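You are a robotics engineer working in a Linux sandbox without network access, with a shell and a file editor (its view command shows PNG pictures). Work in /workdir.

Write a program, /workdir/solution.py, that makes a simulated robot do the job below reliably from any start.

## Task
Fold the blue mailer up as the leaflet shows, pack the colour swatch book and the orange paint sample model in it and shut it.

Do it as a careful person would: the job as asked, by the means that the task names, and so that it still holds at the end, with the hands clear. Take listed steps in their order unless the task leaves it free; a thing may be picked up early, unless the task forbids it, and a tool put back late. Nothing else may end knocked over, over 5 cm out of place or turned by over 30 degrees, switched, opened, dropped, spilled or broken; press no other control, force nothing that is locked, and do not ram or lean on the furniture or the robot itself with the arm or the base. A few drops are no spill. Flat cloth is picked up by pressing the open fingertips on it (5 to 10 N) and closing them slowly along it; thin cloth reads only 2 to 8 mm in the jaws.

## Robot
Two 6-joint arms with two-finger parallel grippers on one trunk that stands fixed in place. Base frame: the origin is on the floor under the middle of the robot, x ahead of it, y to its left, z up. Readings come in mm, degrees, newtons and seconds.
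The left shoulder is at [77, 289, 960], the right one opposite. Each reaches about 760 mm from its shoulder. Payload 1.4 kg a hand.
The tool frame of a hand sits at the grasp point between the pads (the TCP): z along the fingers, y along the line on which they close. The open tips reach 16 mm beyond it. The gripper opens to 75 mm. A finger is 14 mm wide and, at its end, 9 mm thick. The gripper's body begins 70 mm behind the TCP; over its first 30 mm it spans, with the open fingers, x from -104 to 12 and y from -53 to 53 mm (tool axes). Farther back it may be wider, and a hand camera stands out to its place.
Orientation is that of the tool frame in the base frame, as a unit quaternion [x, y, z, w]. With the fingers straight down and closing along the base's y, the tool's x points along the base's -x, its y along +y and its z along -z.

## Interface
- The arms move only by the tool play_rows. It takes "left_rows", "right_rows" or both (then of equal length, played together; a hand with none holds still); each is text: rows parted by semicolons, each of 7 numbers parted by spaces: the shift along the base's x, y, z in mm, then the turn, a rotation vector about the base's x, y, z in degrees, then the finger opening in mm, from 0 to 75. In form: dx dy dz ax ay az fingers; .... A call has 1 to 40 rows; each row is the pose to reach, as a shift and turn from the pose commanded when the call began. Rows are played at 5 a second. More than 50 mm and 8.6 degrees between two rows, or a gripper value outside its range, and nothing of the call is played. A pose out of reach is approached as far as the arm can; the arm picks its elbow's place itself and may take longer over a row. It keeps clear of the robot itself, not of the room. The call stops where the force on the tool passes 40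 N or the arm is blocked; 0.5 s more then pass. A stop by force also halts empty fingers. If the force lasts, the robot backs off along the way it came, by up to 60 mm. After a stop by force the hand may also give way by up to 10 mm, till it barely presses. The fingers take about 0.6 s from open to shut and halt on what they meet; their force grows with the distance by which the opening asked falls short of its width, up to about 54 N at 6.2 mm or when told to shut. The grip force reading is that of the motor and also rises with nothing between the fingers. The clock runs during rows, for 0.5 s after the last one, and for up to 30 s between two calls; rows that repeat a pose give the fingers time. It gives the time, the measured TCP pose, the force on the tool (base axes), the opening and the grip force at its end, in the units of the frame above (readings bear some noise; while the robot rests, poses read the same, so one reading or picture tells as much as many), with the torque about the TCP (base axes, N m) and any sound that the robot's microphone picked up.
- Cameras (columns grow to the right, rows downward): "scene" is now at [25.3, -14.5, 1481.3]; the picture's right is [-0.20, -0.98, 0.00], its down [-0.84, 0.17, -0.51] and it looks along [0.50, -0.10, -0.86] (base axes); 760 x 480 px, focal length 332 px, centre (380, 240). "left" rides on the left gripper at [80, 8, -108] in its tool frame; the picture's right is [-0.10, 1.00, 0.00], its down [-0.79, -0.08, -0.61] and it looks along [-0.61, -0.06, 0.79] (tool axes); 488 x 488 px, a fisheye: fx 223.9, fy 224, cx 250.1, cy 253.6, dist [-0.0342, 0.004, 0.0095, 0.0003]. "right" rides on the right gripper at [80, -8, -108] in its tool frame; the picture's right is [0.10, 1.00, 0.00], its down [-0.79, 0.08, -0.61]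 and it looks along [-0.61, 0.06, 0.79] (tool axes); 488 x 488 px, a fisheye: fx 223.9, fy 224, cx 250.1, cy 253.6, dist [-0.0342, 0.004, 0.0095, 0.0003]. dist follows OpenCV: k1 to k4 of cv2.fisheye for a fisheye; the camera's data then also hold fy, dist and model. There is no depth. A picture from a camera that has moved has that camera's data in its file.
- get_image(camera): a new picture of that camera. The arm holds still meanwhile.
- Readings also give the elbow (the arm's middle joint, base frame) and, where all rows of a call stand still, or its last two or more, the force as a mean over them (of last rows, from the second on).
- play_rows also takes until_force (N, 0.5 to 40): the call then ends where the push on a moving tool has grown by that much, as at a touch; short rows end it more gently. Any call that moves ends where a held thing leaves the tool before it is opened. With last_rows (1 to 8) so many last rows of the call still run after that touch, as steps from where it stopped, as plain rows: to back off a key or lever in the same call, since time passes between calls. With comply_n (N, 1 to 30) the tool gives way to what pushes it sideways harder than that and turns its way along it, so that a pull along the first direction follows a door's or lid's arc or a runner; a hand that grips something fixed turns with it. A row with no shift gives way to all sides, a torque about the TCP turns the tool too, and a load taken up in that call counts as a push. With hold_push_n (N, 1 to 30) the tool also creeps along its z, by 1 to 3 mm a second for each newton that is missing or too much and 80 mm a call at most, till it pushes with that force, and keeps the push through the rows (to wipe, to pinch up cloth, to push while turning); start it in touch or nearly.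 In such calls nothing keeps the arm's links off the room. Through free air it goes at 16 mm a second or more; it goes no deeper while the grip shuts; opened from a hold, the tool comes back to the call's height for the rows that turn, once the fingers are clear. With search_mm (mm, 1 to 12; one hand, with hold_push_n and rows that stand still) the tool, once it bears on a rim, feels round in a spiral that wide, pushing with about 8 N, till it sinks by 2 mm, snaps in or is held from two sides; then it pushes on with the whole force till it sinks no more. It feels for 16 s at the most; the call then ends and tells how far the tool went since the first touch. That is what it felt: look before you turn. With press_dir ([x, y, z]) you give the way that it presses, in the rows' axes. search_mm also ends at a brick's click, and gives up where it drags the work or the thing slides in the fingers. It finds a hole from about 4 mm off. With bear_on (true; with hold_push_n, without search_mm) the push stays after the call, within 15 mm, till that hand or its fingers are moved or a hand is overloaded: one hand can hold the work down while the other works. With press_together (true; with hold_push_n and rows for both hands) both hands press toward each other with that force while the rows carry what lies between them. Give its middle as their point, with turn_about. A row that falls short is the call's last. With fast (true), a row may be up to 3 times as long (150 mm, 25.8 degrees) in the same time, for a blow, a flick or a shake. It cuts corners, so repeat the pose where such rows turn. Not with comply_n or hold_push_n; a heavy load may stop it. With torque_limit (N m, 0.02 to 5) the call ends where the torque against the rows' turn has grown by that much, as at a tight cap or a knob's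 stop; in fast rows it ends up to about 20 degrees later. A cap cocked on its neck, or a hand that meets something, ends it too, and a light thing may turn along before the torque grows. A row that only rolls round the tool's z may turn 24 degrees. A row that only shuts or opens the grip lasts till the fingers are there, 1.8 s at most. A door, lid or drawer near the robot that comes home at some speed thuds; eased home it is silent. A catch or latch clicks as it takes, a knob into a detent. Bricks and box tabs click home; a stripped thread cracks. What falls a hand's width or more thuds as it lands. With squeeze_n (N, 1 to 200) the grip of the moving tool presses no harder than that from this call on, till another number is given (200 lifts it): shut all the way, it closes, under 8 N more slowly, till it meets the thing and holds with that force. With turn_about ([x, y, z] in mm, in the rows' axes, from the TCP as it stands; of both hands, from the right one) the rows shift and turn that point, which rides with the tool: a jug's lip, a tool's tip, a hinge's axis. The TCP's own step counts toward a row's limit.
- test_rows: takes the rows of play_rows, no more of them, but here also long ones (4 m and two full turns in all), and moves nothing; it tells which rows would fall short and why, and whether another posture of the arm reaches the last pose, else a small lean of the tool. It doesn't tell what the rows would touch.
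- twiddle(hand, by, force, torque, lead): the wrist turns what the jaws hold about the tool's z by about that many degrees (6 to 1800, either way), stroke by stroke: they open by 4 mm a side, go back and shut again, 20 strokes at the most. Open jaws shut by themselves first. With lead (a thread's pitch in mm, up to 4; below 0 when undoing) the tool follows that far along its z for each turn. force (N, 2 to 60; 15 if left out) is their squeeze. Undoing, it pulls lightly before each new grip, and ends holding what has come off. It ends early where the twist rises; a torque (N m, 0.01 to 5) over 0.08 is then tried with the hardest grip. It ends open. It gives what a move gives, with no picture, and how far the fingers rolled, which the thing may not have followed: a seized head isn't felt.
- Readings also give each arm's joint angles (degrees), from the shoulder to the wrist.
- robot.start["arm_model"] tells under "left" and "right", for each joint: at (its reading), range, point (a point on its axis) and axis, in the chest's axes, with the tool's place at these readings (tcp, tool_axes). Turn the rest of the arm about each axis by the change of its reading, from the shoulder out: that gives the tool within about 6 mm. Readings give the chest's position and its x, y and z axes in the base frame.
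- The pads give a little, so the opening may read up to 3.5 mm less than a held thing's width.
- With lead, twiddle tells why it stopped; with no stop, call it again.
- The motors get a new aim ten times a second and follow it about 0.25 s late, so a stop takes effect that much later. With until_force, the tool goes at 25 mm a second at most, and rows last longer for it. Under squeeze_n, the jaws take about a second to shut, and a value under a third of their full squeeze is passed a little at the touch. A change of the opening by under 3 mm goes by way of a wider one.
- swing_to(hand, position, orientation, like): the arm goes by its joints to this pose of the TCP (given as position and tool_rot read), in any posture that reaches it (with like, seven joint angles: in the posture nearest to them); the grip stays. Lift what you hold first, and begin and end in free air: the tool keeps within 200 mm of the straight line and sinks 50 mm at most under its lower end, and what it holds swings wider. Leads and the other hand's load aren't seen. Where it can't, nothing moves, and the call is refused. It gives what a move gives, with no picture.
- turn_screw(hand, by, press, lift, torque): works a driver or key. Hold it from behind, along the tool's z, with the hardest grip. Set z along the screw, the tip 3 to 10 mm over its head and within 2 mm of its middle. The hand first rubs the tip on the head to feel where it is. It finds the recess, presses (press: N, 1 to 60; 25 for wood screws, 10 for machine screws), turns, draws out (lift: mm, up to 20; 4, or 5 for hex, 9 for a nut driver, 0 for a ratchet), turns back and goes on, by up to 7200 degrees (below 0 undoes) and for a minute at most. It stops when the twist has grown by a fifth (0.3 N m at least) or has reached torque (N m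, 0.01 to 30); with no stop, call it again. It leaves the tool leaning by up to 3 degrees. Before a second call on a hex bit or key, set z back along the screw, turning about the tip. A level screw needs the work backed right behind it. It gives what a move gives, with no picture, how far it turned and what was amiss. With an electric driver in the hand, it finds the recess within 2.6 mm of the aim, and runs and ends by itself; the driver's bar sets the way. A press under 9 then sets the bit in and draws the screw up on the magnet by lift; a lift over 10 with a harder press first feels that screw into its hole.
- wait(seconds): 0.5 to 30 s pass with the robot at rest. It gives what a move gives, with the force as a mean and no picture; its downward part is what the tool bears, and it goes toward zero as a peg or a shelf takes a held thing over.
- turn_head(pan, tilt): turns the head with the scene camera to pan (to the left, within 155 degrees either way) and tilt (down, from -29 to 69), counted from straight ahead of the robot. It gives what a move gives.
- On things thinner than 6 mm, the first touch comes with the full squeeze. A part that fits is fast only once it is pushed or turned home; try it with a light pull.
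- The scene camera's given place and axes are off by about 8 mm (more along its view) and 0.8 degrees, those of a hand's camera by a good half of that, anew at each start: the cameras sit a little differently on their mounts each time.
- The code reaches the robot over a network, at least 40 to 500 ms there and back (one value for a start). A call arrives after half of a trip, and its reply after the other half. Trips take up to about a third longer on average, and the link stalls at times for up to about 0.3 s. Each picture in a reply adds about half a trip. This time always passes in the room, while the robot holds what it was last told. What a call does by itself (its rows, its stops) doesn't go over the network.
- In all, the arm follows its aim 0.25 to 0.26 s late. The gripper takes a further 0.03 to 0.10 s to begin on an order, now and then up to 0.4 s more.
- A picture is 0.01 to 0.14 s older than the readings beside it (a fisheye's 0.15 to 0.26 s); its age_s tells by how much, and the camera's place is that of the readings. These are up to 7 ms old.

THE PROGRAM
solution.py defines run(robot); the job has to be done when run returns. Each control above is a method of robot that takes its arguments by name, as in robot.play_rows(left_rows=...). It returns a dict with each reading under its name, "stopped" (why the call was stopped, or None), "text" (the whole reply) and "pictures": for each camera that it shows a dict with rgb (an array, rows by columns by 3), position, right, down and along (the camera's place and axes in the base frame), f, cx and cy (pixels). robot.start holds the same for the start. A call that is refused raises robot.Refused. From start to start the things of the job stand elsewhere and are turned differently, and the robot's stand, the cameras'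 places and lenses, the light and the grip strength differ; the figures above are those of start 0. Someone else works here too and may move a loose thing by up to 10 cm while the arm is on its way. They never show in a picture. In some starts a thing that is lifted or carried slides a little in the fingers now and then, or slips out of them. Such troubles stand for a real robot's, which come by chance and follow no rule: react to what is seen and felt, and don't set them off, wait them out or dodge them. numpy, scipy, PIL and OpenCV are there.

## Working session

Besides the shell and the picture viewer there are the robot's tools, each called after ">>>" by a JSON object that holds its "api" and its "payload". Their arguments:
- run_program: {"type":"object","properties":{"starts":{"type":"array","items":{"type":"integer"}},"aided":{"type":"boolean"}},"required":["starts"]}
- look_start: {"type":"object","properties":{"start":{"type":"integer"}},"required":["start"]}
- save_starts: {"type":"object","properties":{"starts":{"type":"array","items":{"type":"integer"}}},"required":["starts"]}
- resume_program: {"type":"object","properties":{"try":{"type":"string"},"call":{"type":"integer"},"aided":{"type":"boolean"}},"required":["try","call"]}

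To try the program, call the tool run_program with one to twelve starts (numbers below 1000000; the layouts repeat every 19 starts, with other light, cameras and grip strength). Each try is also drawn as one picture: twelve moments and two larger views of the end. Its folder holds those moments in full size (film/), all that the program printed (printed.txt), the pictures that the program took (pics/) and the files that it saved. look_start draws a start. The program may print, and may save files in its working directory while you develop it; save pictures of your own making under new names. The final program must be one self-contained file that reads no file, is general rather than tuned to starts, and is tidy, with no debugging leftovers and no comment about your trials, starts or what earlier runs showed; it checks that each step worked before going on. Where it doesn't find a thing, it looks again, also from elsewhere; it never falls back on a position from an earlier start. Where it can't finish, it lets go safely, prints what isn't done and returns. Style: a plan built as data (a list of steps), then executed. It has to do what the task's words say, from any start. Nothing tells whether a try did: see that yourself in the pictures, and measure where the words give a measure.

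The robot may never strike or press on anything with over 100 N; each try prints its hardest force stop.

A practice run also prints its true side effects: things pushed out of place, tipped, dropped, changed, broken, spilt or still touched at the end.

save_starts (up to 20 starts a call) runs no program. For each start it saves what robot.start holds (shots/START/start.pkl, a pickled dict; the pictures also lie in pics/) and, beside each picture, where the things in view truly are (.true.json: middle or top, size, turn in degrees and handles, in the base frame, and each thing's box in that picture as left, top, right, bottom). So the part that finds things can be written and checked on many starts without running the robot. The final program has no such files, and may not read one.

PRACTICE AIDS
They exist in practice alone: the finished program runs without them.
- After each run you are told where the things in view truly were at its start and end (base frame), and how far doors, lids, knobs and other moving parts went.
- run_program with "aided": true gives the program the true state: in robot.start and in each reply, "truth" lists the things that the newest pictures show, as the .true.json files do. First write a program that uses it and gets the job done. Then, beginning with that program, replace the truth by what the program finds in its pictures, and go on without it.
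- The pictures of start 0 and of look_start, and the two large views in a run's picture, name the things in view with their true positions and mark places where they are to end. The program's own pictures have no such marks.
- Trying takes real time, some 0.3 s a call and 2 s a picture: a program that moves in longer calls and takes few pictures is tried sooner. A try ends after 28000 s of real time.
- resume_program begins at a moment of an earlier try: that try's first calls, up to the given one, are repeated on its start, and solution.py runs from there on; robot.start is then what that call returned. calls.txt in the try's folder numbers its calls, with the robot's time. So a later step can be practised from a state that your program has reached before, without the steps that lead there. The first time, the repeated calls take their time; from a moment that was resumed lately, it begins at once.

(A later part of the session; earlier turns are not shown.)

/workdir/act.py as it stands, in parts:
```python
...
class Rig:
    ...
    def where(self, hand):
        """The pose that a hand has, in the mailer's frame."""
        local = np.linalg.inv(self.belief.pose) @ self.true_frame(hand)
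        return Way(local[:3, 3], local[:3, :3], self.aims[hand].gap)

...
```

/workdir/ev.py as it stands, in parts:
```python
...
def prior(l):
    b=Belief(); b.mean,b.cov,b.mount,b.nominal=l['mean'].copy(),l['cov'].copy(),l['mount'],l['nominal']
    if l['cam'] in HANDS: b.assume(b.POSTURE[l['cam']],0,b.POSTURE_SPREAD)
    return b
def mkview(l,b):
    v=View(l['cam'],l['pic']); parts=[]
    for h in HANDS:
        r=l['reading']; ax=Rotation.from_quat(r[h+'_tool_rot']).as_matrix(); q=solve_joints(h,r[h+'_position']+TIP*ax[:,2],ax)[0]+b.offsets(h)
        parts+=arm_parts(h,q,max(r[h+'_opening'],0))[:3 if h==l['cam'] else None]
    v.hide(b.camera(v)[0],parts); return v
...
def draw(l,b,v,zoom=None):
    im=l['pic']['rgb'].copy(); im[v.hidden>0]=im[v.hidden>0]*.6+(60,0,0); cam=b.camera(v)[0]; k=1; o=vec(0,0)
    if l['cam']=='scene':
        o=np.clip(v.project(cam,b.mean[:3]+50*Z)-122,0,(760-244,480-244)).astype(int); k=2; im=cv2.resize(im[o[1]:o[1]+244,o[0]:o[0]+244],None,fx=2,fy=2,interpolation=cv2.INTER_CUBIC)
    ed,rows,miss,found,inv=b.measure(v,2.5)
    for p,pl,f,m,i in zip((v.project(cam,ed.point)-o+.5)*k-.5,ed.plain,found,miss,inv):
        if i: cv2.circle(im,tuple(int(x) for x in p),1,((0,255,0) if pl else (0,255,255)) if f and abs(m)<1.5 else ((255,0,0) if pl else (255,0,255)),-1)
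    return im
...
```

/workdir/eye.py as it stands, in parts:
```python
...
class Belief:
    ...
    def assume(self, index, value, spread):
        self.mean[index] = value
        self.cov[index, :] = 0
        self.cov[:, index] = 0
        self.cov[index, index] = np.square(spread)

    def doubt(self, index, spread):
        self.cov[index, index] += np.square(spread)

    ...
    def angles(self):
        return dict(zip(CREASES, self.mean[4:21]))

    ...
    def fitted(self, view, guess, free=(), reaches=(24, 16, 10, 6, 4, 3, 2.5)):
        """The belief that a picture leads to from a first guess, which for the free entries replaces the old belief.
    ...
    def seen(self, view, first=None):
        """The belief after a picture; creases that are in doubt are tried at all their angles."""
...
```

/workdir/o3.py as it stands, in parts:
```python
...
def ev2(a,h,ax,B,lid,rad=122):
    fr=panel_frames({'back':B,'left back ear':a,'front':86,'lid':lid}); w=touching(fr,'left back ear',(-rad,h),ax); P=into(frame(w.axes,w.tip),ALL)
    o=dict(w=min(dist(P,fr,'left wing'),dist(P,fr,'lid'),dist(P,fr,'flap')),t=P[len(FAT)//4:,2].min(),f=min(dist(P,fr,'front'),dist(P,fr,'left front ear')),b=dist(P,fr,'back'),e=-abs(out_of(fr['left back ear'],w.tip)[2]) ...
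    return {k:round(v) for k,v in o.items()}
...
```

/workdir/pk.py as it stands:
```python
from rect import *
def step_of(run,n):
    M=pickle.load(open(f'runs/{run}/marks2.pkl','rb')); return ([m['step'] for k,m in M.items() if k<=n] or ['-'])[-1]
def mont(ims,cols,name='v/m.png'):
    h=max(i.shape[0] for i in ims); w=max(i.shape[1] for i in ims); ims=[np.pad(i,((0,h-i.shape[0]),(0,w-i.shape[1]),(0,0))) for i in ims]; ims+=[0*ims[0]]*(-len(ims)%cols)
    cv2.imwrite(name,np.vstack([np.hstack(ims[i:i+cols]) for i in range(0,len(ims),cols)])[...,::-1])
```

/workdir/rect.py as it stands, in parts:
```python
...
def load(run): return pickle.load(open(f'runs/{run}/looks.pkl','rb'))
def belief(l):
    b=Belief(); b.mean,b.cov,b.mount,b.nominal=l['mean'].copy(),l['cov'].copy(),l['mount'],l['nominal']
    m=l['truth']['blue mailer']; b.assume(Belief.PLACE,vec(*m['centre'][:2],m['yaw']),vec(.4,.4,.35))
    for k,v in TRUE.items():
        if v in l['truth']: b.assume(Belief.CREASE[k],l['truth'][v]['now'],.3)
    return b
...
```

```bash
cd /workdir; export OMP_NUM_THREADS=1 OPENBLAS_NUM_THREADS=1; python3 - <<'E'
from ev import *
ims=[]
for run,n,c in (('039_start64',456,('lid','flap')),('039_start62',460,('lid',)),('039_start64',424,('flap',)),('039_start64',149,('left front ear',))):
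    l=[l for l in load(run) if l['n']==n][0]
    o=belief(l); v=mkview(l,o); o=o.fitted(v,o.mean)
    b=prior(l); b.doubt(b.PLACE,vec(2,2,1)); b.doubt(np.arange(4,21),np.where(abs(b.mean[4:21])>10,3,1))
    for k in c: b.assume(b.CREASE[k],o.angles[k]-(40 if n in(424,149) else 0)*(1 if n==149 else -1),12)
    t=b.fitted(v,o.mean,[b.CREASE[k] for k in c],(12,7,4,2.5)); s=b.seen(v)
    for x in (t,s):
        im=draw(l,x,v); cv2.putText(im,f"{n} m{x.merit:.0f} sh{x.share:.2f} "+' '.join('%.0f/%.0f'%(x.angles[k],o.angles[k]) for k in c),(4,16),0,.5,(255,255,0),1); ims.append(im)
mont(ims,4)
E
```

```text
(no output)
```

View /workdir/v/m.png

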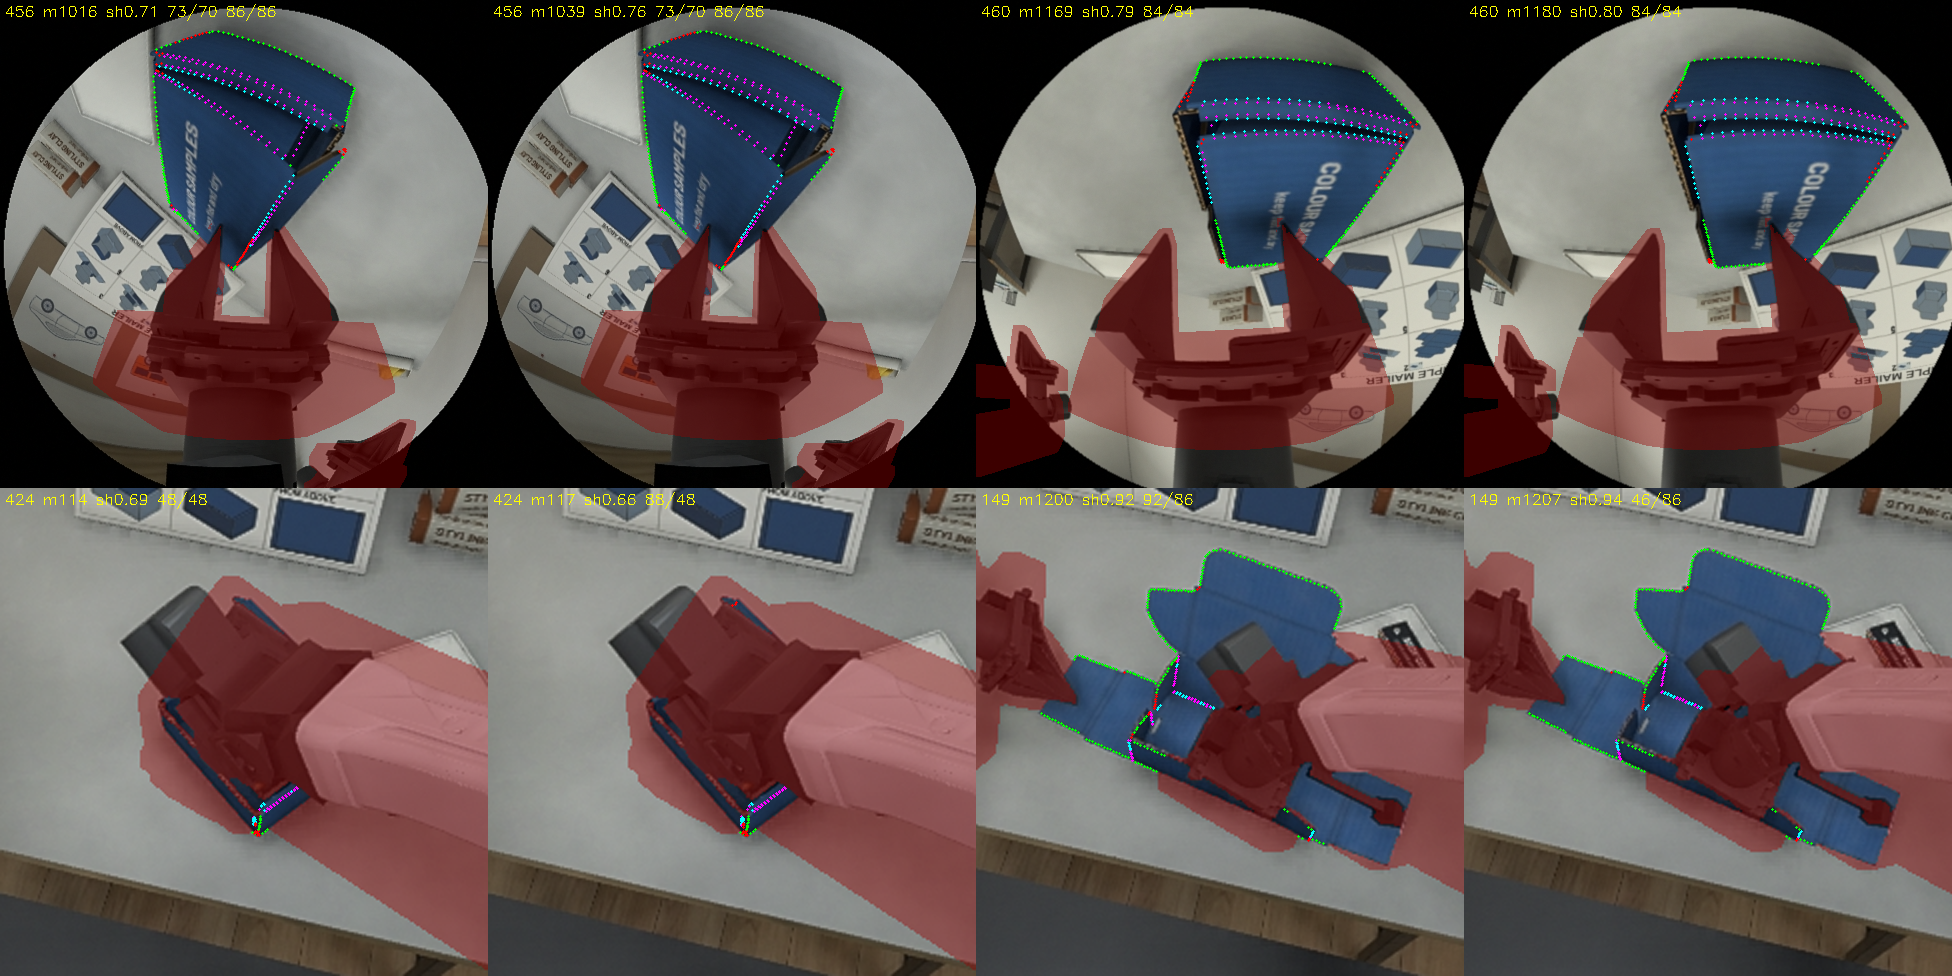

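```bash
cd /workdir && wc -l geo.py eye.py act.py ways.py job.py dev.py solution.py && cat geo.py
```

```text
  322 geo.py
  348 eye.py
  244 act.py
  311 ways.py
  537 job.py
  113 dev.py
   34 solution.py
 1909 total
import copy
import itertools
from contextlib import suppress
from typing import NamedTuple

import cv2
import numpy as np
from scipy import ndimage
from scipy.optimize import least_squares
from scipy.sparse import coo_matrix
from scipy.sparse.csgraph import dijkstra
from scipy.spatial.transform import Rotation

# ---------------------------------------------------------------- geometry (mm, degrees, newtons)

X, Y, Z = np.eye(3)
RAD = np.pi / 180


def vec(*values):
    return np.array(values, float)


def cos(degrees):
    return np.cos(degrees * RAD)


def sin(degrees):
    return np.sin(degrees * RAD)


def unit(v):
    return v / (np.linalg.norm(v, axis=-1, keepdims=True) + 1e-12)


def wrap(degrees):
    return (degrees + 180) % 360 - 180


def spin(rotation_vector):
    """The matrix of a rotation vector given in degrees."""
    return Rotation.from_rotvec(np.asarray(rotation_vector) * RAD).as_matrix()


def rotvec(matrix):
    return Rotation.from_matrix(matrix).as_rotvec() / RAD


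def frame(axes, origin):
    matrix = np.eye(4)
    matrix[:3, :3], matrix[:3, 3] = axes, origin
    return matrix


def into(matrix, points):
    """Points of a frame, in the coordinates of its parent."""
    return np.asarray(points, float) @ matrix[:3, :3].T + matrix[:3, 3]


def out_of(matrix, points):
    return (points - matrix[:3, 3]) @ matrix[:3, :3]


def steps(start, end, *sizes):
    """Even steps from start (left out) to end."""
    return np.linspace(start, end, int(np.max(abs(end - start) / vec(*sizes))) + 2)[1:]


def inside(points, polygon):
    a, b = polygon, np.roll(polygon, -1, 0)
    x, y = points[:, :1], points[:, 1:2]
    cut = a[:, 0] + (y - a[:, 1]) * (b[:, 0] - a[:, 0]) / (b[:, 1] - a[:, 1] + 1e-12)
    return (((a[:, 1] > y) != (b[:, 1] > y)) & (x < cut)).sum(1) % 2 == 1


def polygon_distance(points, polygon):
    """Distance of points in space from a polygon that lies in the plane z = 0."""
    edge, offset = np.roll(polygon, -1, 0) - polygon, points[:, None, :2] - polygon
    share = np.clip((offset * edge).sum(-1) / (edge * edge).sum(-1), 0, 1)
    beside = np.linalg.norm(offset - share[..., None] * edge, axis=-1).min(1)
    return np.hypot(np.where(inside(points, polygon), 0, beside), points[:, 2])


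# ---------------------------------------------------------------- the arms
# A hand's pose is the point between its fingertips and its tool axes.

LEFT, RIGHT = HANDS = 'left', 'right'
SIGN = {LEFT: 1, RIGHT: -1}
OTHER = {LEFT: RIGHT, RIGHT: LEFT}
TIP = 16
DOWN = np.diag([-1., 1, -1])
WRIST = vec(-44, 0, -182.3)
UPPER_ARM, FOREARM, WRIST_LINK, ELBOW_BEND = 264, 252.24, 74, 13.77
JOINT_RANGE = vec([-148, 173], [-88, 118], [2, 175], [-88, 88], [2, 178], [-118, 118])
JOINT_STIFFNESS = vec(80, 80, 80, 10, 10, 10) * 1000 * RAD ** 2  # N mm per square degree
STAND_FRONT, STAND_TOP = 155, 880


def arm_root(hand):
    return vec(60, 300 * SIGN[hand], 960)


def arm_links(hand, q):
    """Shoulder, elbow, forearm's end and wrist of an arm with the joint angles q."""
    heading = -SIGN[hand] * q[..., 0]
    out = np.stack([cos(heading), sin(heading), 0 * heading], -1)
    points = [arm_root(hand) + 20 * out]
    for length, pitch in ((UPPER_ARM, q[..., 1]), (FOREARM, q[..., 1] + q[..., 2] - ELBOW_BEND),
                          (WRIST_LINK, q[..., 1:4].sum(-1))):
        points.append(points[-1] + length * (sin(pitch)[..., None] * out + cos(pitch)[..., None] * Z))
    return points


def hand_pose(hand, q):
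    s = SIGN[hand]
    axes = Rotation.from_euler('ZYX', [-s * q[0], q[1:4].sum() - 180, s * (q[4] - 90)], degrees=True).as_matrix()
    axes = axes @ spin(Z * s * q[5]) @ DOWN
    return arm_links(hand, q)[-1] - axes @ WRIST, axes


def solve_joints(hand, tip, axes):
    """Joint angles for poses, and the room (about in degrees) that they leave to the arm's limits."""
    s, wrist = SIGN[hand], tip + axes @ WRIST
    reach = wrist - arm_root(hand)
    heading = np.arctan2(reach[..., 1], reach[..., 0])
    c, n, m = np.cos(heading)[..., None], np.sin(heading)[..., None], axes @ DOWN
    ahead, across = c * m[..., 0, :] + n * m[..., 1, :], c * m[..., 1, :] - n * m[..., 0, :]
    pitch = np.arctan2(ahead[..., 2], m[..., 2, 2]) + np.pi
    r = np.hypot(reach[..., 0], reach[..., 1]) - 20 - WRIST_LINK * np.sin(pitch)
    z = reach[..., 2] - WRIST_LINK * np.cos(pitch)
    stretch = (r * r + z * z - UPPER_ARM ** 2 - FOREARM ** 2) / (2 * UPPER_ARM * FOREARM)
    bend = np.arccos(np.clip(stretch, -1, 1))
    shoulder = np.arctan2(r, z) - np.arctan2(FOREARM * np.sin(bend), UPPER_ARM + FOREARM * np.cos(bend))
    elbow = bend + ELBOW_BEND * RAD
    q = np.stack([-s * heading, shoulder, elbow, pitch - shoulder - elbow,
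                  np.pi / 2 - s * np.arcsin(np.clip(across[..., 2], -1, 1)),
                  s * np.arctan2(across[..., 0], across[..., 1])], -1) / RAD
    room = np.minimum(q - JOINT_RANGE[:, 0], JOINT_RANGE[:, 1] - q).min(-1)
    room = np.minimum(room, .7 * (q[..., 2] - 32) - 200 * np.maximum(stretch - 1, 0))
    for point, radius in ((wrist, 58), (arm_links(hand, q)[2], 58),
                          (tip + axes @ vec(80, 0, -136), 40), (tip + axes @ vec(-90, 0, -101), 55)):
        gap = np.hypot(np.maximum(point[..., 0] - STAND_FRONT, 0), np.maximum(point[..., 2] - STAND_TOP, 0))
        room = np.minimum(room, (gap - radius) / 2.5)
    return q, room


def jacobian(hand, q, offset):
    """Shift of a point of the tool, and its turn, for a degree of each joint."""
    tip, axes = hand_pose(hand, q)
    moved = [hand_pose(hand, q + step) for step in .01 * np.eye(6)]
    return 100 * np.array([np.r_[t + a @ offset - tip - axes @ offset, rotvec(a @ axes.T)] for t, a in moved]).T


def lattice(spans, pitch):
    return vec(*itertools.product(*[np.linspace(a, b, int(np.ceil(abs(b - a) / pitch)) + 1) for a, b in spans]))


def finger_points(gap, pitch=4):
    """Points of both fingers, in the tool's axes from between the tips."""
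    slices = []
    for side, back in itertools.product((1, -1), np.arange(0, 86, pitch)):
        thickness = np.interp(back, [0, 27, 58, 86], [2.5, 7.3, 20, 16])
        width = np.interp(back, [0, 56, 86], [6.6, 45, 60])
        slices.append(lattice([(-width, 6.9), (side * gap / 2, side * (gap / 2 + thickness)), (-back, -back)], pitch))
    return np.concatenate(slices)


HAND_PARTS = [lattice(part, 28) for part in (  # the gripper's body, the wrist and the camera
    [(-104, 12), (-53, 53), (-86, -116)], [(-80, -8), (-36, 36), (-116, -220)], [(12, 104), (-22, 22), (-110, -150)])]
HAND_BODY = np.concatenate(HAND_PARTS)


def arm_parts(hand, q, gap):
    """The parts of an arm from the fingers up, each as points whose hull holds it."""
    (tip, axes), links, ball = hand_pose(hand, q), arm_links(hand, q), 60 * unit(lattice([(-1, 1)] * 3, 1))
    fingers = finger_points(gap, 12)
    parts = [fingers[side * fingers[:, 1] >= 0] for side in (1, -1)] + HAND_PARTS
    return [part @ axes.T + tip for part in parts] + [np.r_[a + ball, b + ball] for a, b in zip(links, links[1:])]


def tool_axes(along, closing):
    along = unit(along)
    closing = unit(closing - along * (along @ closing))
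    return np.c_[np.cross(closing, along), closing, along]


def leaning(toward, tilt, closing=None):
    """Fingers down, the hand leaning toward an azimuth; closing is the azimuth of its y axis when upright."""
    closing = toward if closing is None else closing
    return spin(tilt * vec(-sin(toward), cos(toward), 0)) @ spin(Z * (closing - 90)) @ DOWN


class Way(NamedTuple):
    """A pose of a hand, as a rule in the mailer's frame."""
    at: np.ndarray
    axes: np.ndarray
    gap: float = 0    # the opening of the fingers
    press: float = 0  # the force with which it bears down
    pad: int = 0      # 0: `at` lies between the fingertips; +1 or -1: at the tip on that side of the tool's y

    def but(self, shift=(0, 0, 0), back=0, **changes):
        return self._replace(at=self.at + shift - back * self.axes[:, 2], **changes)

    @property
    def tip(self):
        return self.at - self.axes[:, 1] * self.pad * self.gap / 2

    def on(self, side):
        """The pose, worked out for the mailer's left side, for either side."""
        flip = vec(SIGN[side], 1, 1)
        return self._replace(at=self.at * flip, axes=self.axes * flip[:, None] * vec(1, SIGN[side], 1),
                             pad=self.pad * SIGN[side])


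# ---------------------------------------------------------------- the mailer
# Its frame lies in the middle of the base: x to the right, y toward the lid, z up from the card's middle plane.

TABLE, CARD = 740, 2.5


def place_frame(place, height=TABLE + CARD / 2):
    """The frame of a thing on the table; a place is its x, y and yaw."""
    return frame(spin(Z * place[2]), vec(*place[:2], height))


class Panel(NamedTuple):
    parent: str
    crease: np.ndarray   # a point of the crease, in the flat blank
    outward: np.ndarray  # the direction from the crease into the panel
    outline: np.ndarray


def mailer_panels():
    def both(*half):
        return np.r_[vec(*half), vec(*half)[::-1] * (-1, 1)]

    panels = {
        'base': Panel('', 0 * X, 0 * X, both((88.3, -51.5), (88.3, 51.5))),
        'front': Panel('base', -51.5 * Y, -Y, both((.1, -102), (7, -105), (10, -112.3), (85, -112.3), (85, -51.5))),
        'back': Panel('base', 51.5 * Y, Y, both((85, 51.5), (85, 112.4))),
        'lid': Panel('back', 112.4 * Y, Y, both((77, 112.4), (77, 212))),
        'flap': Panel('lid', 212 * Y, Y, both((72, 212), (72, 252), (67, 264), (55, 269)))}
    ear = vec((85, 54), (127, 54), (131, 58), (131, 96), (105, 109), (85, 112))
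    for side in HANDS:
        for name, parent, crease, outline in (
                ('front ear', 'front', 85, ear * (1, -1)),
                ('back ear', 'back', 85, ear),
                ('outer', 'base', 88.3, vec((88.3, -52), (149.4, -52), (149.4, 52), (88.3, 52))),
                ('top', side + ' outer', 149.4, vec((149.4, -49), (156.3, -48.5), (156.3, 48.5), (149.4, 49))),
                ('inner', side + ' top', 156.3, vec((156.3, -48.5), (213.5, -45.5), (213.5, -11), (216.5, -9),
                                                    (216.5, 9), (213.5, 11), (213.5, 45.5), (156.3, 48.5))),
                ('wing', 'lid', 77, vec((77, 113.5), (85, 114.5), (97, 120), (113, 135), (128, 160), (128, 189),
                                        (77, 208)))):
            s = -SIGN[side]
            panels[f'{side} {name}'] = Panel(parent, s * crease * X, s * X, outline * (s, 1))
    return panels


PANELS = mailer_panels()
CREASES = list(PANELS)[1:]


def panel_frames(angles):
    """For each panel, the frame that takes the flat blank to where that panel stands."""
    frames = {'base': np.eye(4)}
    for name in CREASES:
        panel = PANELS[name]
        axes = spin(np.cross(panel.outward, Z) * angles.get(name, 0))
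        frames[name] = frames[panel.parent] @ frame(axes, panel.crease - axes @ panel.crease)
    return frames


def card_distance(points, frames):
    return np.min([polygon_distance(out_of(matrix, points), PANELS[name].outline) for name, matrix in frames.items()], 0)


def touching(frames, name, point, axes):
    """The pose in which shut fingers just touch the outer face of a panel, their tip at a point of the blank."""
    matrix = frames[name]
    tip = into(matrix, vec(*point, 0))
    fingers = out_of(matrix, SHUT_FINGERS @ axes.T + tip)
    depth = fingers[inside(fingers, PANELS[name].outline), 2].max(initial=2)
    return Way(tip - matrix[:3, 2] * (depth + CARD / 2), axes)


SHUT_FINGERS = finger_points(0)


class Hinge:
    """Poses of a hand that points at a crease, with its fingers closing across the card."""

    def __init__(self, name, along, slant=0, flip=1, angles=None):
        panel = PANELS[name]
        parent = panel_frames(angles or {})[panel.parent] if panel.parent != 'base' else np.eye(4)
        line = np.abs(np.cross(panel.outward, Z))
        self.name, self.along, self.slant, self.flip, self.angles = name, along, slant, flip, angles or {}
        self.origin = into(parent, panel.crease + along * line)
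        self.out, self.up, self.line = (parent[:3, :3] @ v for v in (panel.outward, Z, line))
        self.width = np.sort((panel.outline - panel.crease[:2]) @ panel.outward[:2])[-4 if 'inner' in name else -1]
        self.corner = 6.7 * abs(sin(slant))  # how far the corner of a slanted fingertip leads its middle

    def __eq__(self, other):
        return all(getattr(self, key) == getattr(other, key) for key in ('name', 'along', 'slant', 'flip'))

    def at(self, angles):
        """The same hold, with the creases at other angles."""
        return Hinge(self.name, self.along, self.slant, self.flip, angles)

    def depth(self, radius):
        """How far fingers that pinch at this radius have to draw back to be free of the panel."""
        if self.name == 'lid':  # the fingers come in over the flap's corner or over a wing
            return ((72 if abs(self.slant) < 50 else 120) + 10 - abs(self.along)) / sin(abs(self.slant))
        return (self.width - radius) / cos(self.slant)

    def way(self, out, up, angle, gap, press=0, pad=0):
        """pad +1 places the finger on the side of the panel's inner face, -1 the other one."""
        radial, normal = cos(angle) * self.out + sin(angle) * self.up, cos(angle) * self.up - sin(angle) * self.out
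        axes = tool_axes(-cos(self.slant) * radial - sin(self.slant) * self.line, self.flip * normal)
        return Way(self.origin + out * self.out + up * self.up, axes, gap, press, self.flip * pad)

    def grip(self, angle, radius, gap=0, press=0):
        return self.way(radius * cos(angle), radius * sin(angle), angle, gap, press)
```

```bash
cd /workdir && cat eye.py
```

```text
from geo import *

# ---------------------------------------------------------------- pictures


class View:
    """A picture with its lens. A camera is a frame with x to the right, y down and z along the view."""

    def __init__(self, name, picture):
        self.name = name
        self.given = frame(np.c_[picture['right'], picture['down'], picture['along']], picture['position'])
        self.focal, self.centre = vec(picture['f'], picture.get('fy', picture['f'])), vec(picture['cx'], picture['cy'])
        self.dist = picture.get('dist')
        rgb = picture['rgb'].astype(np.float32)
        light = rgb.sum(2)
        table = (light > np.percentile(light, 70)) & (abs(rgb[..., 2] - rgb[..., 0]) < .1 * light)
        self.rgb = rgb / np.median(rgb[table] if table.sum() > 1000 else rgb[light > np.percentile(light, 70)], 0)
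        self.light, self.blue = self.rgb.mean(2), self.rgb[..., 2] - self.rgb[..., 0]
        self.card, self.hidden = self.blue > .3 * (self.light + .05), np.zeros(light.shape, np.float32)

    def project(self, camera, points):
        local = out_of(camera, points)
        if self.dist is None:
            return self.centre + self.focal * local[..., :2] / np.maximum(local[..., 2:], 1)
        radius = np.hypot(local[..., 0], local[..., 1]) + 1e-9
        angle = np.minimum(np.arctan2(radius, local[..., 2]), 1.6)
        return self.centre + self.focal * local[..., :2] * (angle * self.stretch(angle) / radius)[..., None]

    def stretch(self, angle):
        return np.polyval([*self.dist[::-1], 1], angle ** 2)

    def holds(self, pixels, border=4):
        return ((pixels > border) & (pixels < vec(*self.light.shape[::-1]) - 1 - border)).all(-1)

    def hide(self, camera, parts):
        """Marks what these parts of the robot may cover."""
        for part in parts:
            ahead = part[out_of(camera, part)[:, 2] > 10]
            if len(ahead):
                cv2.fillConvexPoly(self.hidden, cv2.convexHull(self.project(camera, ahead).astype(np.int32)), 1)
        self.hidden = cv2.dilate(self.hidden, np.ones((9, 9))) * ~self.card
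        self.mailer = self.evidence('mailer')

    def evidence(self, thing):
        """For each pixel 1 if it has the thing's colour, -1 if not, and 0 if the thing may lie behind it."""
        red, green, blue = np.moveaxis(self.rgb, 2, 0)
        orange = (red - blue > .55 * red + .06) & (green < .7 * red)
        dark = (self.light < .45) & ~self.card & ~orange
        own, unsure = {'mailer': (self.card, dark | orange), 'model': (orange, self.hidden),
                       'book': (dark & (self.hidden == 0), orange)}[thing]
        if thing != 'mailer':  # print and glints
            own = cv2.morphologyEx(np.uint8(own), cv2.MORPH_CLOSE, np.ones((7, 7)))
        return np.where(own, 1, (self.hidden - 1) * (1 - unsure)).astype(np.float32)

    def match(self, camera, thing, solids, place, reach, turns, pitch):
        """Slides and turns a shape, made of convex solids, about a place.

        Gives the place at which the shape and its surroundings agree best with the picture, and how well (1 at best).
        """
        def shadow(points):
            return (eye + (points - eye) * (level - eye[2]) / np.minimum(points[:, 2:] - eye[2], -20))[:, :2]

        eye, level, found = camera[:3, 3], np.median(np.concatenate(solids)[:, 2]), []
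        shapes = [[(shadow(into(place_frame(place + turn * Z, 0), solid)) - place[:2]) / pitch for solid in solids]
                  for turn in turns]
        half, reach = int(max(abs(part).max() for shape in shapes for part in shape)) + 6, int(reach / pitch)
        offsets = pitch * np.arange(-half - reach, half + reach + 1)
        cells = np.stack(np.broadcast_arrays(*np.meshgrid(place[0] + offsets, place[1] + offsets), level), -1)
        plan = sample(self.evidence(thing), self.project(camera, cells))
        for turn, shape in zip(turns, shapes):
            inner = np.zeros((2 * half + 1,) * 2, np.float32)
            for part in shape:
                cv2.fillConvexPoly(inner, cv2.convexHull(np.int32(16 * (part + half) + .5)), 1, shift=4)
            template = 2 * inner - cv2.dilate(inner, np.ones((9, 9)))
            scores = cv2.matchTemplate(plan, template, cv2.TM_CCORR) / abs(template).sum()
            found.append((scores.max(), *(pitch * (vec(*cv2.minMaxLoc(scores)[3]) - reach)), turn))
        score, *move = max(found)
        return place + move, score


def sample(image, pixels):
    return ndimage.map_coordinates(image, [pixels[..., 1], pixels[..., 0]], order=1)


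def nudged(camera, change):
    return camera @ frame(spin(change[3:]), change[:3])


def peak_offset(before, peak, after):
    return np.clip(.5 * (before - after) / np.minimum(before - 2 * peak + after, -1e-6), -.5, .5)


def find_mount(view, nominal, gap):
    """Where a hand's camera truly sits on its gripper, from the outline of the fingers in its picture."""
    points, directions = [], []
    for side in (1, -1):
        corners = vec((-44.9, 0, -56), (-6.6, 0, 0), (6.9, 0, 0), (6.9, 2.52, 0), (6.9, 7.28, -27.2), (6.9, 20.2, -58.3))
        corners = (corners + gap / 2 * Y) * (1, side, 1)
        for a, b, count in zip(corners, corners[1:], (14, 3, 1, 10, 12)):
            points += [a + (b - a) * share for share in (np.arange(count) + .7) / (count + .4)]
            directions += [side * unit(b - a)] * count
    points, directions, change = np.array(points), np.array(directions), np.zeros(6)
    for reach in (16, 10, 5, 3, 2):
        pixels = view.project(nudged(nominal, change), points)
        along = view.project(nudged(nominal, change), points + .3 * directions) - pixels
        normal = unit(np.c_[along[:, 1], -along[:, 0]])
        offsets = np.arange(-reach - 2, reach + 2.01, .5)
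        light = sample(view.light, pixels[:, None] + offsets[:, None] * normal[:, None]) + .04
        dark = np.median(sample(view.light, pixels - 3 * normal)) + .04
        rise = light[:, 6:-2] + light[:, 5:-3] - light[:, 3:-5] - light[:, 2:-6]
        rise *= (light[:, :-8] < 1.7 * dark) & (light[:, 8:] > 1.35 * light[:, :-8])
        rows, best = np.arange(len(points)), rise[:, 1:-1].argmax(1) + 1
        found = rise[rows, best] > .4 * dark
        shift = offsets[4:-4][best] + .5 * peak_offset(*(rise[rows, best + k] for k in (-1, 0, 1)))
        edge = pixels + normal * shift[:, None]

        def misfit(x):
            return np.r_[2 * ((view.project(nudged(nominal, x), points) - edge) * normal).sum(1)[found],
                         x[:3] / 4, x[3:] / .46]

        change = least_squares(misfit, change, loss='soft_l1', f_scale=max(1, reach / 4)).x
    return change, (abs(misfit(change)[:-6]) < 1.5).sum() / len(points)


# ---------------------------------------------------------------- the mailer's edges in a picture

def rim_table():
    """Points along the outlines: panel, place, outward normal and the panel across a crease (or -1)."""
    rows = []
    for index, panel in enumerate(PANELS.values()):
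        a, b = panel.outline, np.roll(panel.outline, -1, 0)
        sense = np.sign(np.sum(a[:, 0] * b[:, 1] - a[:, 1] * b[:, 0]))
        for start, edge in zip(a, b - a):
            length = np.linalg.norm(edge)
            normal = sense * vec(edge[1], -edge[0]) / length
            for run in np.linspace(3, length - 3, int(length / 4)) if length > 8 else ():
                point = start + edge * run / length
                across = [k for k, other in enumerate(PANELS.values())
                          if k != index and inside((point + normal)[None], other.outline)[0]]
                rows.append([index, *point, *normal, (across + [-1])[0]])
    return np.array(rows)


def carried_by(name):
    return [] if name == 'base' else carried_by(PANELS[name].parent) + [name]


RIM = rim_table()
MOVES_WITH = np.array([[crease in carried_by(name) for crease in CREASES] for name in PANELS])


def ray_hits(origin, rays, frames):
    """The distance along each ray to each panel."""
    hits = []
    for matrix, panel in zip(frames, PANELS.values()):
        start, local = out_of(matrix, origin), rays @ matrix[:3, :3]
        run = -start[2] / np.where(abs(local[:, 2]) < 1e-9, 1e-9, local[:, 2])
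        hits.append(np.where((run > 0) & inside(start[:2] + local[:, :2] * run[:, None], panel.outline), run, np.inf))
    return np.array(hits)


class Edges(NamedTuple):
    panel: np.ndarray
    point: np.ndarray
    outward: np.ndarray
    along: np.ndarray
    plain: np.ndarray  # whether something other than blue card lies beyond the edge


def visible_edges(camera, frames):
    panel, across, eye = RIM[:, 0].astype(int), RIM[:, 5].astype(int), camera[:3, 3]
    matrix = frames[panel]
    normal, outward = matrix[:, :3, 2], np.einsum('nij,nj->ni', matrix[:, :3, :2], RIM[:, 3:5])
    point = np.einsum('nij,nj->ni', matrix[:, :3, :2], RIM[:, 1:3]) + matrix[:, :3, 3]
    sight = unit(eye - point)
    facing = (sight * normal).sum(1)
    point = point + CARD / 2 * normal * np.sign(facing)[:, None]
    bent = (frames[across][:, :3, 2] * normal).sum(1) < .9
    shown = np.flatnonzero((abs(facing) > .12) & ((across < 0) | bent) & (sight @ camera[:3, 2] < -.3))

    def behind(targets):
        hits = ray_hits(eye, unit(targets - eye), frames)
        hits[panel[shown], np.arange(len(shown))] = np.inf
        return hits.min(0) - np.linalg.norm(point[shown] - eye, axis=1)

    shown = shown[behind(point[shown] - 2 * outward[shown]) > -3]
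    depth = behind(point[shown] + 3 * outward[shown] / np.maximum(abs(facing[shown]), .4)[:, None])
    cut = (across[shown] < 0) & ((sight * outward).sum(1)[shown] > .25)
    keep = depth > np.where(across[shown] < 0, 8, -6)
    plain, shown = (np.isinf(depth) | cut)[keep], shown[keep]
    return Edges(panel[shown], point[shown], outward[shown], np.cross(normal, outward)[shown], plain)


def trace_edges(view, camera, edges, reach):
    """Looks across each edge: its normal in the picture, how far off it is, whether it's found or at least in view."""
    pixels = view.project(camera, edges.point)
    along = unit(view.project(camera, edges.point + .5 * edges.along) - pixels)
    normal = np.c_[along[:, 1], -along[:, 0]]
    normal *= np.sign((normal * (view.project(camera, edges.point + .5 * edges.outward) - pixels)).sum(1))[:, None]
    offsets = np.arange(-reach - 3, reach + 3.01, .5)
    grid = pixels[:, None, None] + offsets[:, None, None] * normal[:, None, None] + \
        vec(-2, 0, 2)[:, None] * along[:, None, None]
    blue, light = sample(view.blue, grid).mean(2), sample(view.light, grid).mean(2)
    card = blue > .3 * (light + .05)
    dark = (blue < .2 * (light + .05)) & ((light < .33) | (sample(view.hidden, grid[:, :, 1]) > .5))
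    fall = (blue[:, 4:-8] + blue[:, 5:-7] - blue[:, 7:-5] - blue[:, 8:-4]) / 2
    fall /= np.maximum(blue[:, 2:-10], blue[:, 10:-2]) + .04
    fall = np.where(edges.plain[:, None], fall * ~dark[:, 12:], 2.5 * abs(fall) * (card[:, 12:] & card[:, 8:-4]))
    fall *= card[:, :-12] & card[:, 2:-10]
    offsets, rows, last = offsets[6:-6], np.arange(len(pixels)), fall.shape[1] - 2
    best = np.clip((np.minimum(fall, .6) + .1 * fall - .15 * abs(offsets) / reach).argmax(1), 1, last)
    for _ in range(3):
        best = np.clip(best - 1 + np.argmax([fall[rows, best + k] for k in (-1, 0, 1)], 0), 1, last)
    before, peak, after = (fall[rows, best + k] for k in (-1, 0, 1))
    middle = dark.shape[1] // 2
    in_view = view.holds(pixels) & ~dark[:, middle - 6:middle + 7].any(1)
    found = (peak > .22) & (peak >= before) & (peak >= after)
    return normal, offsets[best] + .5 * peak_offset(before, peak, after), found, in_view


# ---------------------------------------------------------------- what is believed

class Belief:
    """A Kalman filter over the mailer's place and creases and the errors of the scene camera and the arms."""
    PLACE, HEIGHT, SCENE = [0, 1, 3], 2, np.arange(21, 27)
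    CREASE = {name: 4 + k for k, name in enumerate(CREASES)}
    JOINTS = {LEFT: np.arange(27, 33), RIGHT: np.arange(33, 39)}
    POSTURE = {LEFT: np.arange(39, 45), RIGHT: np.arange(45, 51)}  # the part that holds near one posture only
    POSTURE_SPREAD = vec(.35, .35, .4, .5, .45, .45)

    def __init__(self):
        self.mean, self.cov, self.mount, self.nominal = np.zeros(51), np.eye(51), {}, {}
        self.assume(self.HEIGHT, TABLE + CARD / 2, 1)
        self.assume(self.SCENE, 0, vec(6, 6, 10, .8, .8, .8))
        for hand in HANDS:
            self.assume(self.JOINTS[hand], 0, vec(1, 1.5, 1.5, 2.5, 2.5, 2.5))
            self.assume(self.POSTURE[hand], 0, self.POSTURE_SPREAD)

    def assume(self, index, value, spread):
        self.mean[index] = value
        self.cov[index, :] = 0
        self.cov[:, index] = 0
        self.cov[index, index] = np.square(spread)

    def doubt(self, index, spread):
        self.cov[index, index] += np.square(spread)

    def observe(self, rows, misses, spread):
        gain = self.cov @ rows.T @ np.linalg.inv(rows @ self.cov @ rows.T + spread ** 2 * np.eye(len(rows)))
        self.mean, self.cov = self.mean + gain @ misses, self.cov - gain @ rows @ self.cov

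    @property
    def place(self):
        return self.mean[self.PLACE]

    @property
    def pose(self):
        return frame(spin(Z * self.mean[3]), self.mean[:3])

    @property
    def angles(self):
        return dict(zip(CREASES, self.mean[4:21]))

    def frames(self):
        return {name: self.pose @ matrix for name, matrix in panel_frames(self.angles).items()}

    def offsets(self, hand):
        return self.mean[self.JOINTS[hand]] + self.mean[self.POSTURE[hand]]

    def camera(self, view):
        """The true frame of a picture's camera, and its shift and turn for a change of each belief."""
        motion = np.zeros((6, len(self.mean)))
        if view.name not in HANDS:
            camera = nudged(view.given, self.mean[self.SCENE])
            motion[:, self.SCENE] = np.kron(np.eye(2), camera[:3, :3])
            return camera, motion
        hand, read = view.name, view.given @ np.linalg.inv(self.nominal[view.name])
        q = solve_joints(hand, read[:3, 3], read[:3, :3])[0] + self.offsets(hand)
        motion[:, self.JOINTS[hand]] = motion[:, self.POSTURE[hand]] = jacobian(hand, q, self.mount[hand][:3, 3])
        tip, axes = hand_pose(hand, q)
        return frame(axes, tip) @ self.mount[hand], motion

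    def measure(self, view, reach):
        """The visible edges, how they shift in the picture with each belief, and what the picture shows of them."""
        (camera, motion), frames = self.camera(view), self.frames()
        edges = visible_edges(camera, np.array(list(frames.values())))
        normal, miss, found, in_view = trace_edges(view, camera, edges, reach)
        pixels = view.project(camera, edges.point)
        slope = np.stack([((view.project(camera, edges.point + .1 * v) - pixels) * normal).sum(1) * 10
                          for v in np.eye(3)], 1)
        rows = -np.c_[slope, np.cross(edges.point - camera[:3, 3], slope) * RAD] @ motion
        rows[:, :3], rows[:, 3] = slope, np.cross(edges.point - self.mean[:3], slope)[:, 2] * RAD
        for k, name in enumerate(CREASES):
            axis = frames[name][:3, :3] @ np.cross(PANELS[name].outward, Z)
            lever = edges.point - into(frames[name], PANELS[name].crease)
            rows[:, 4 + k] = np.cross(lever, slope) @ axis * RAD * MOVES_WITH[edges.panel, k]
        return edges, rows, miss, found, in_view

    def fitted(self, view, guess, free=(), reaches=(24, 16, 10, 6, 4, 3, 2.5)):
        """The belief that a picture leads to from a first guess, which for the free entries replaces the old belief.

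        Its share tells how many of the plain edges in view lie where they should, its merit how likely it is.
        """
        trial, information, near = copy.copy(self), np.linalg.inv(self.cov), view.name in HANDS
        trial.mean, prior = guess, self.guess(list(free), guess[list(free)])
        for reach in reaches:
            edges, rows, miss, found, in_view = trial.measure(view, reach if near else .6 * reach + .5)
            change = np.zeros(len(guess))
            for scale in reach / vec(1, 2, 3, 4, 4):
                weight = found * np.where(edges.plain, 1, .4) / (1 + ((miss - rows @ change) / scale) ** 2)
                weight /= max(1.5, reach / 2) ** 2
                total = information + rows.T * weight @ rows
                change = np.linalg.solve(total, rows.T * weight @ miss + information @ (prior - trial.mean))
            trial.mean = trial.mean + change
        hit, telling = found & (abs(miss) < 1.5), in_view & edges.plain
        trial.cov, trial.share = np.linalg.inv(total), ((hit & telling).sum() + 12) / (telling.sum() + 12)
        camera, cover, change = trial.camera(view)[0], np.zeros_like(view.hidden), trial.mean - self.mean
        for index, matrix in enumerate(trial.frames().values()):
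            rim = into(matrix, RIM[RIM[:, 0] == index, 1:4] * (1, 1, 0))
            cv2.fillPoly(cover, [np.int32(view.project(camera, rim) + .5)], 1)
        trial.merit = np.where(edges.plain, 2 * hit - 1, hit - .3)[in_view].sum() + \
            (cover * view.mailer).sum() / (30 if near else 8) - 3 * np.sqrt(change @ information @ change)
        return trial

    def guess(self, index, value):
        mean = self.mean.copy()
        mean[index] = value
        return mean

    def searched(self, view, reach, turn):
        """The believed state, moved to where the picture shows the mailer's shape within this shift and turn."""
        camera, place = self.camera(view)[0], self.place
        solids = [into(matrix, np.pad(PANELS[name].outline, ((0, 0), (0, 1)))) + self.mean[self.HEIGHT] * Z
                  for name, matrix in panel_frames(self.angles).items()]
        for reach, turns in ((reach, np.arange(-turn, turn + 1, 6)), (24, np.arange(-6, 7, 2))):
            place = view.match(camera, 'mailer', solids, place, reach, turns, 4)[0]
        return self.guess(self.PLACE, place)

    def seen(self, view, first=None):
        """The belief after a picture; creases that are in doubt are tried at all their angles."""
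        doubtful = [index for index in self.CREASE.values() if self.cov[index, index] > 6 ** 2]
        best = self.fitted(view, self.mean if first is None else first)
        for index in doubtful * min(len(doubtful), 2):
            angles = np.arange(0, 140, 15)
            angles = angles[(abs(angles - best.mean[index]) > 8) & (abs(angles - self.mean[index]) < 5 * self.cov[index, index] ** .5 + 8)]
            trials = [self.fitted(view, best.guess(index, angle), doubtful, (12, 7, 4, 2.5)) for angle in angles]
            best = max([best] + trials, key=lambda trial: trial.merit)
        return best
```

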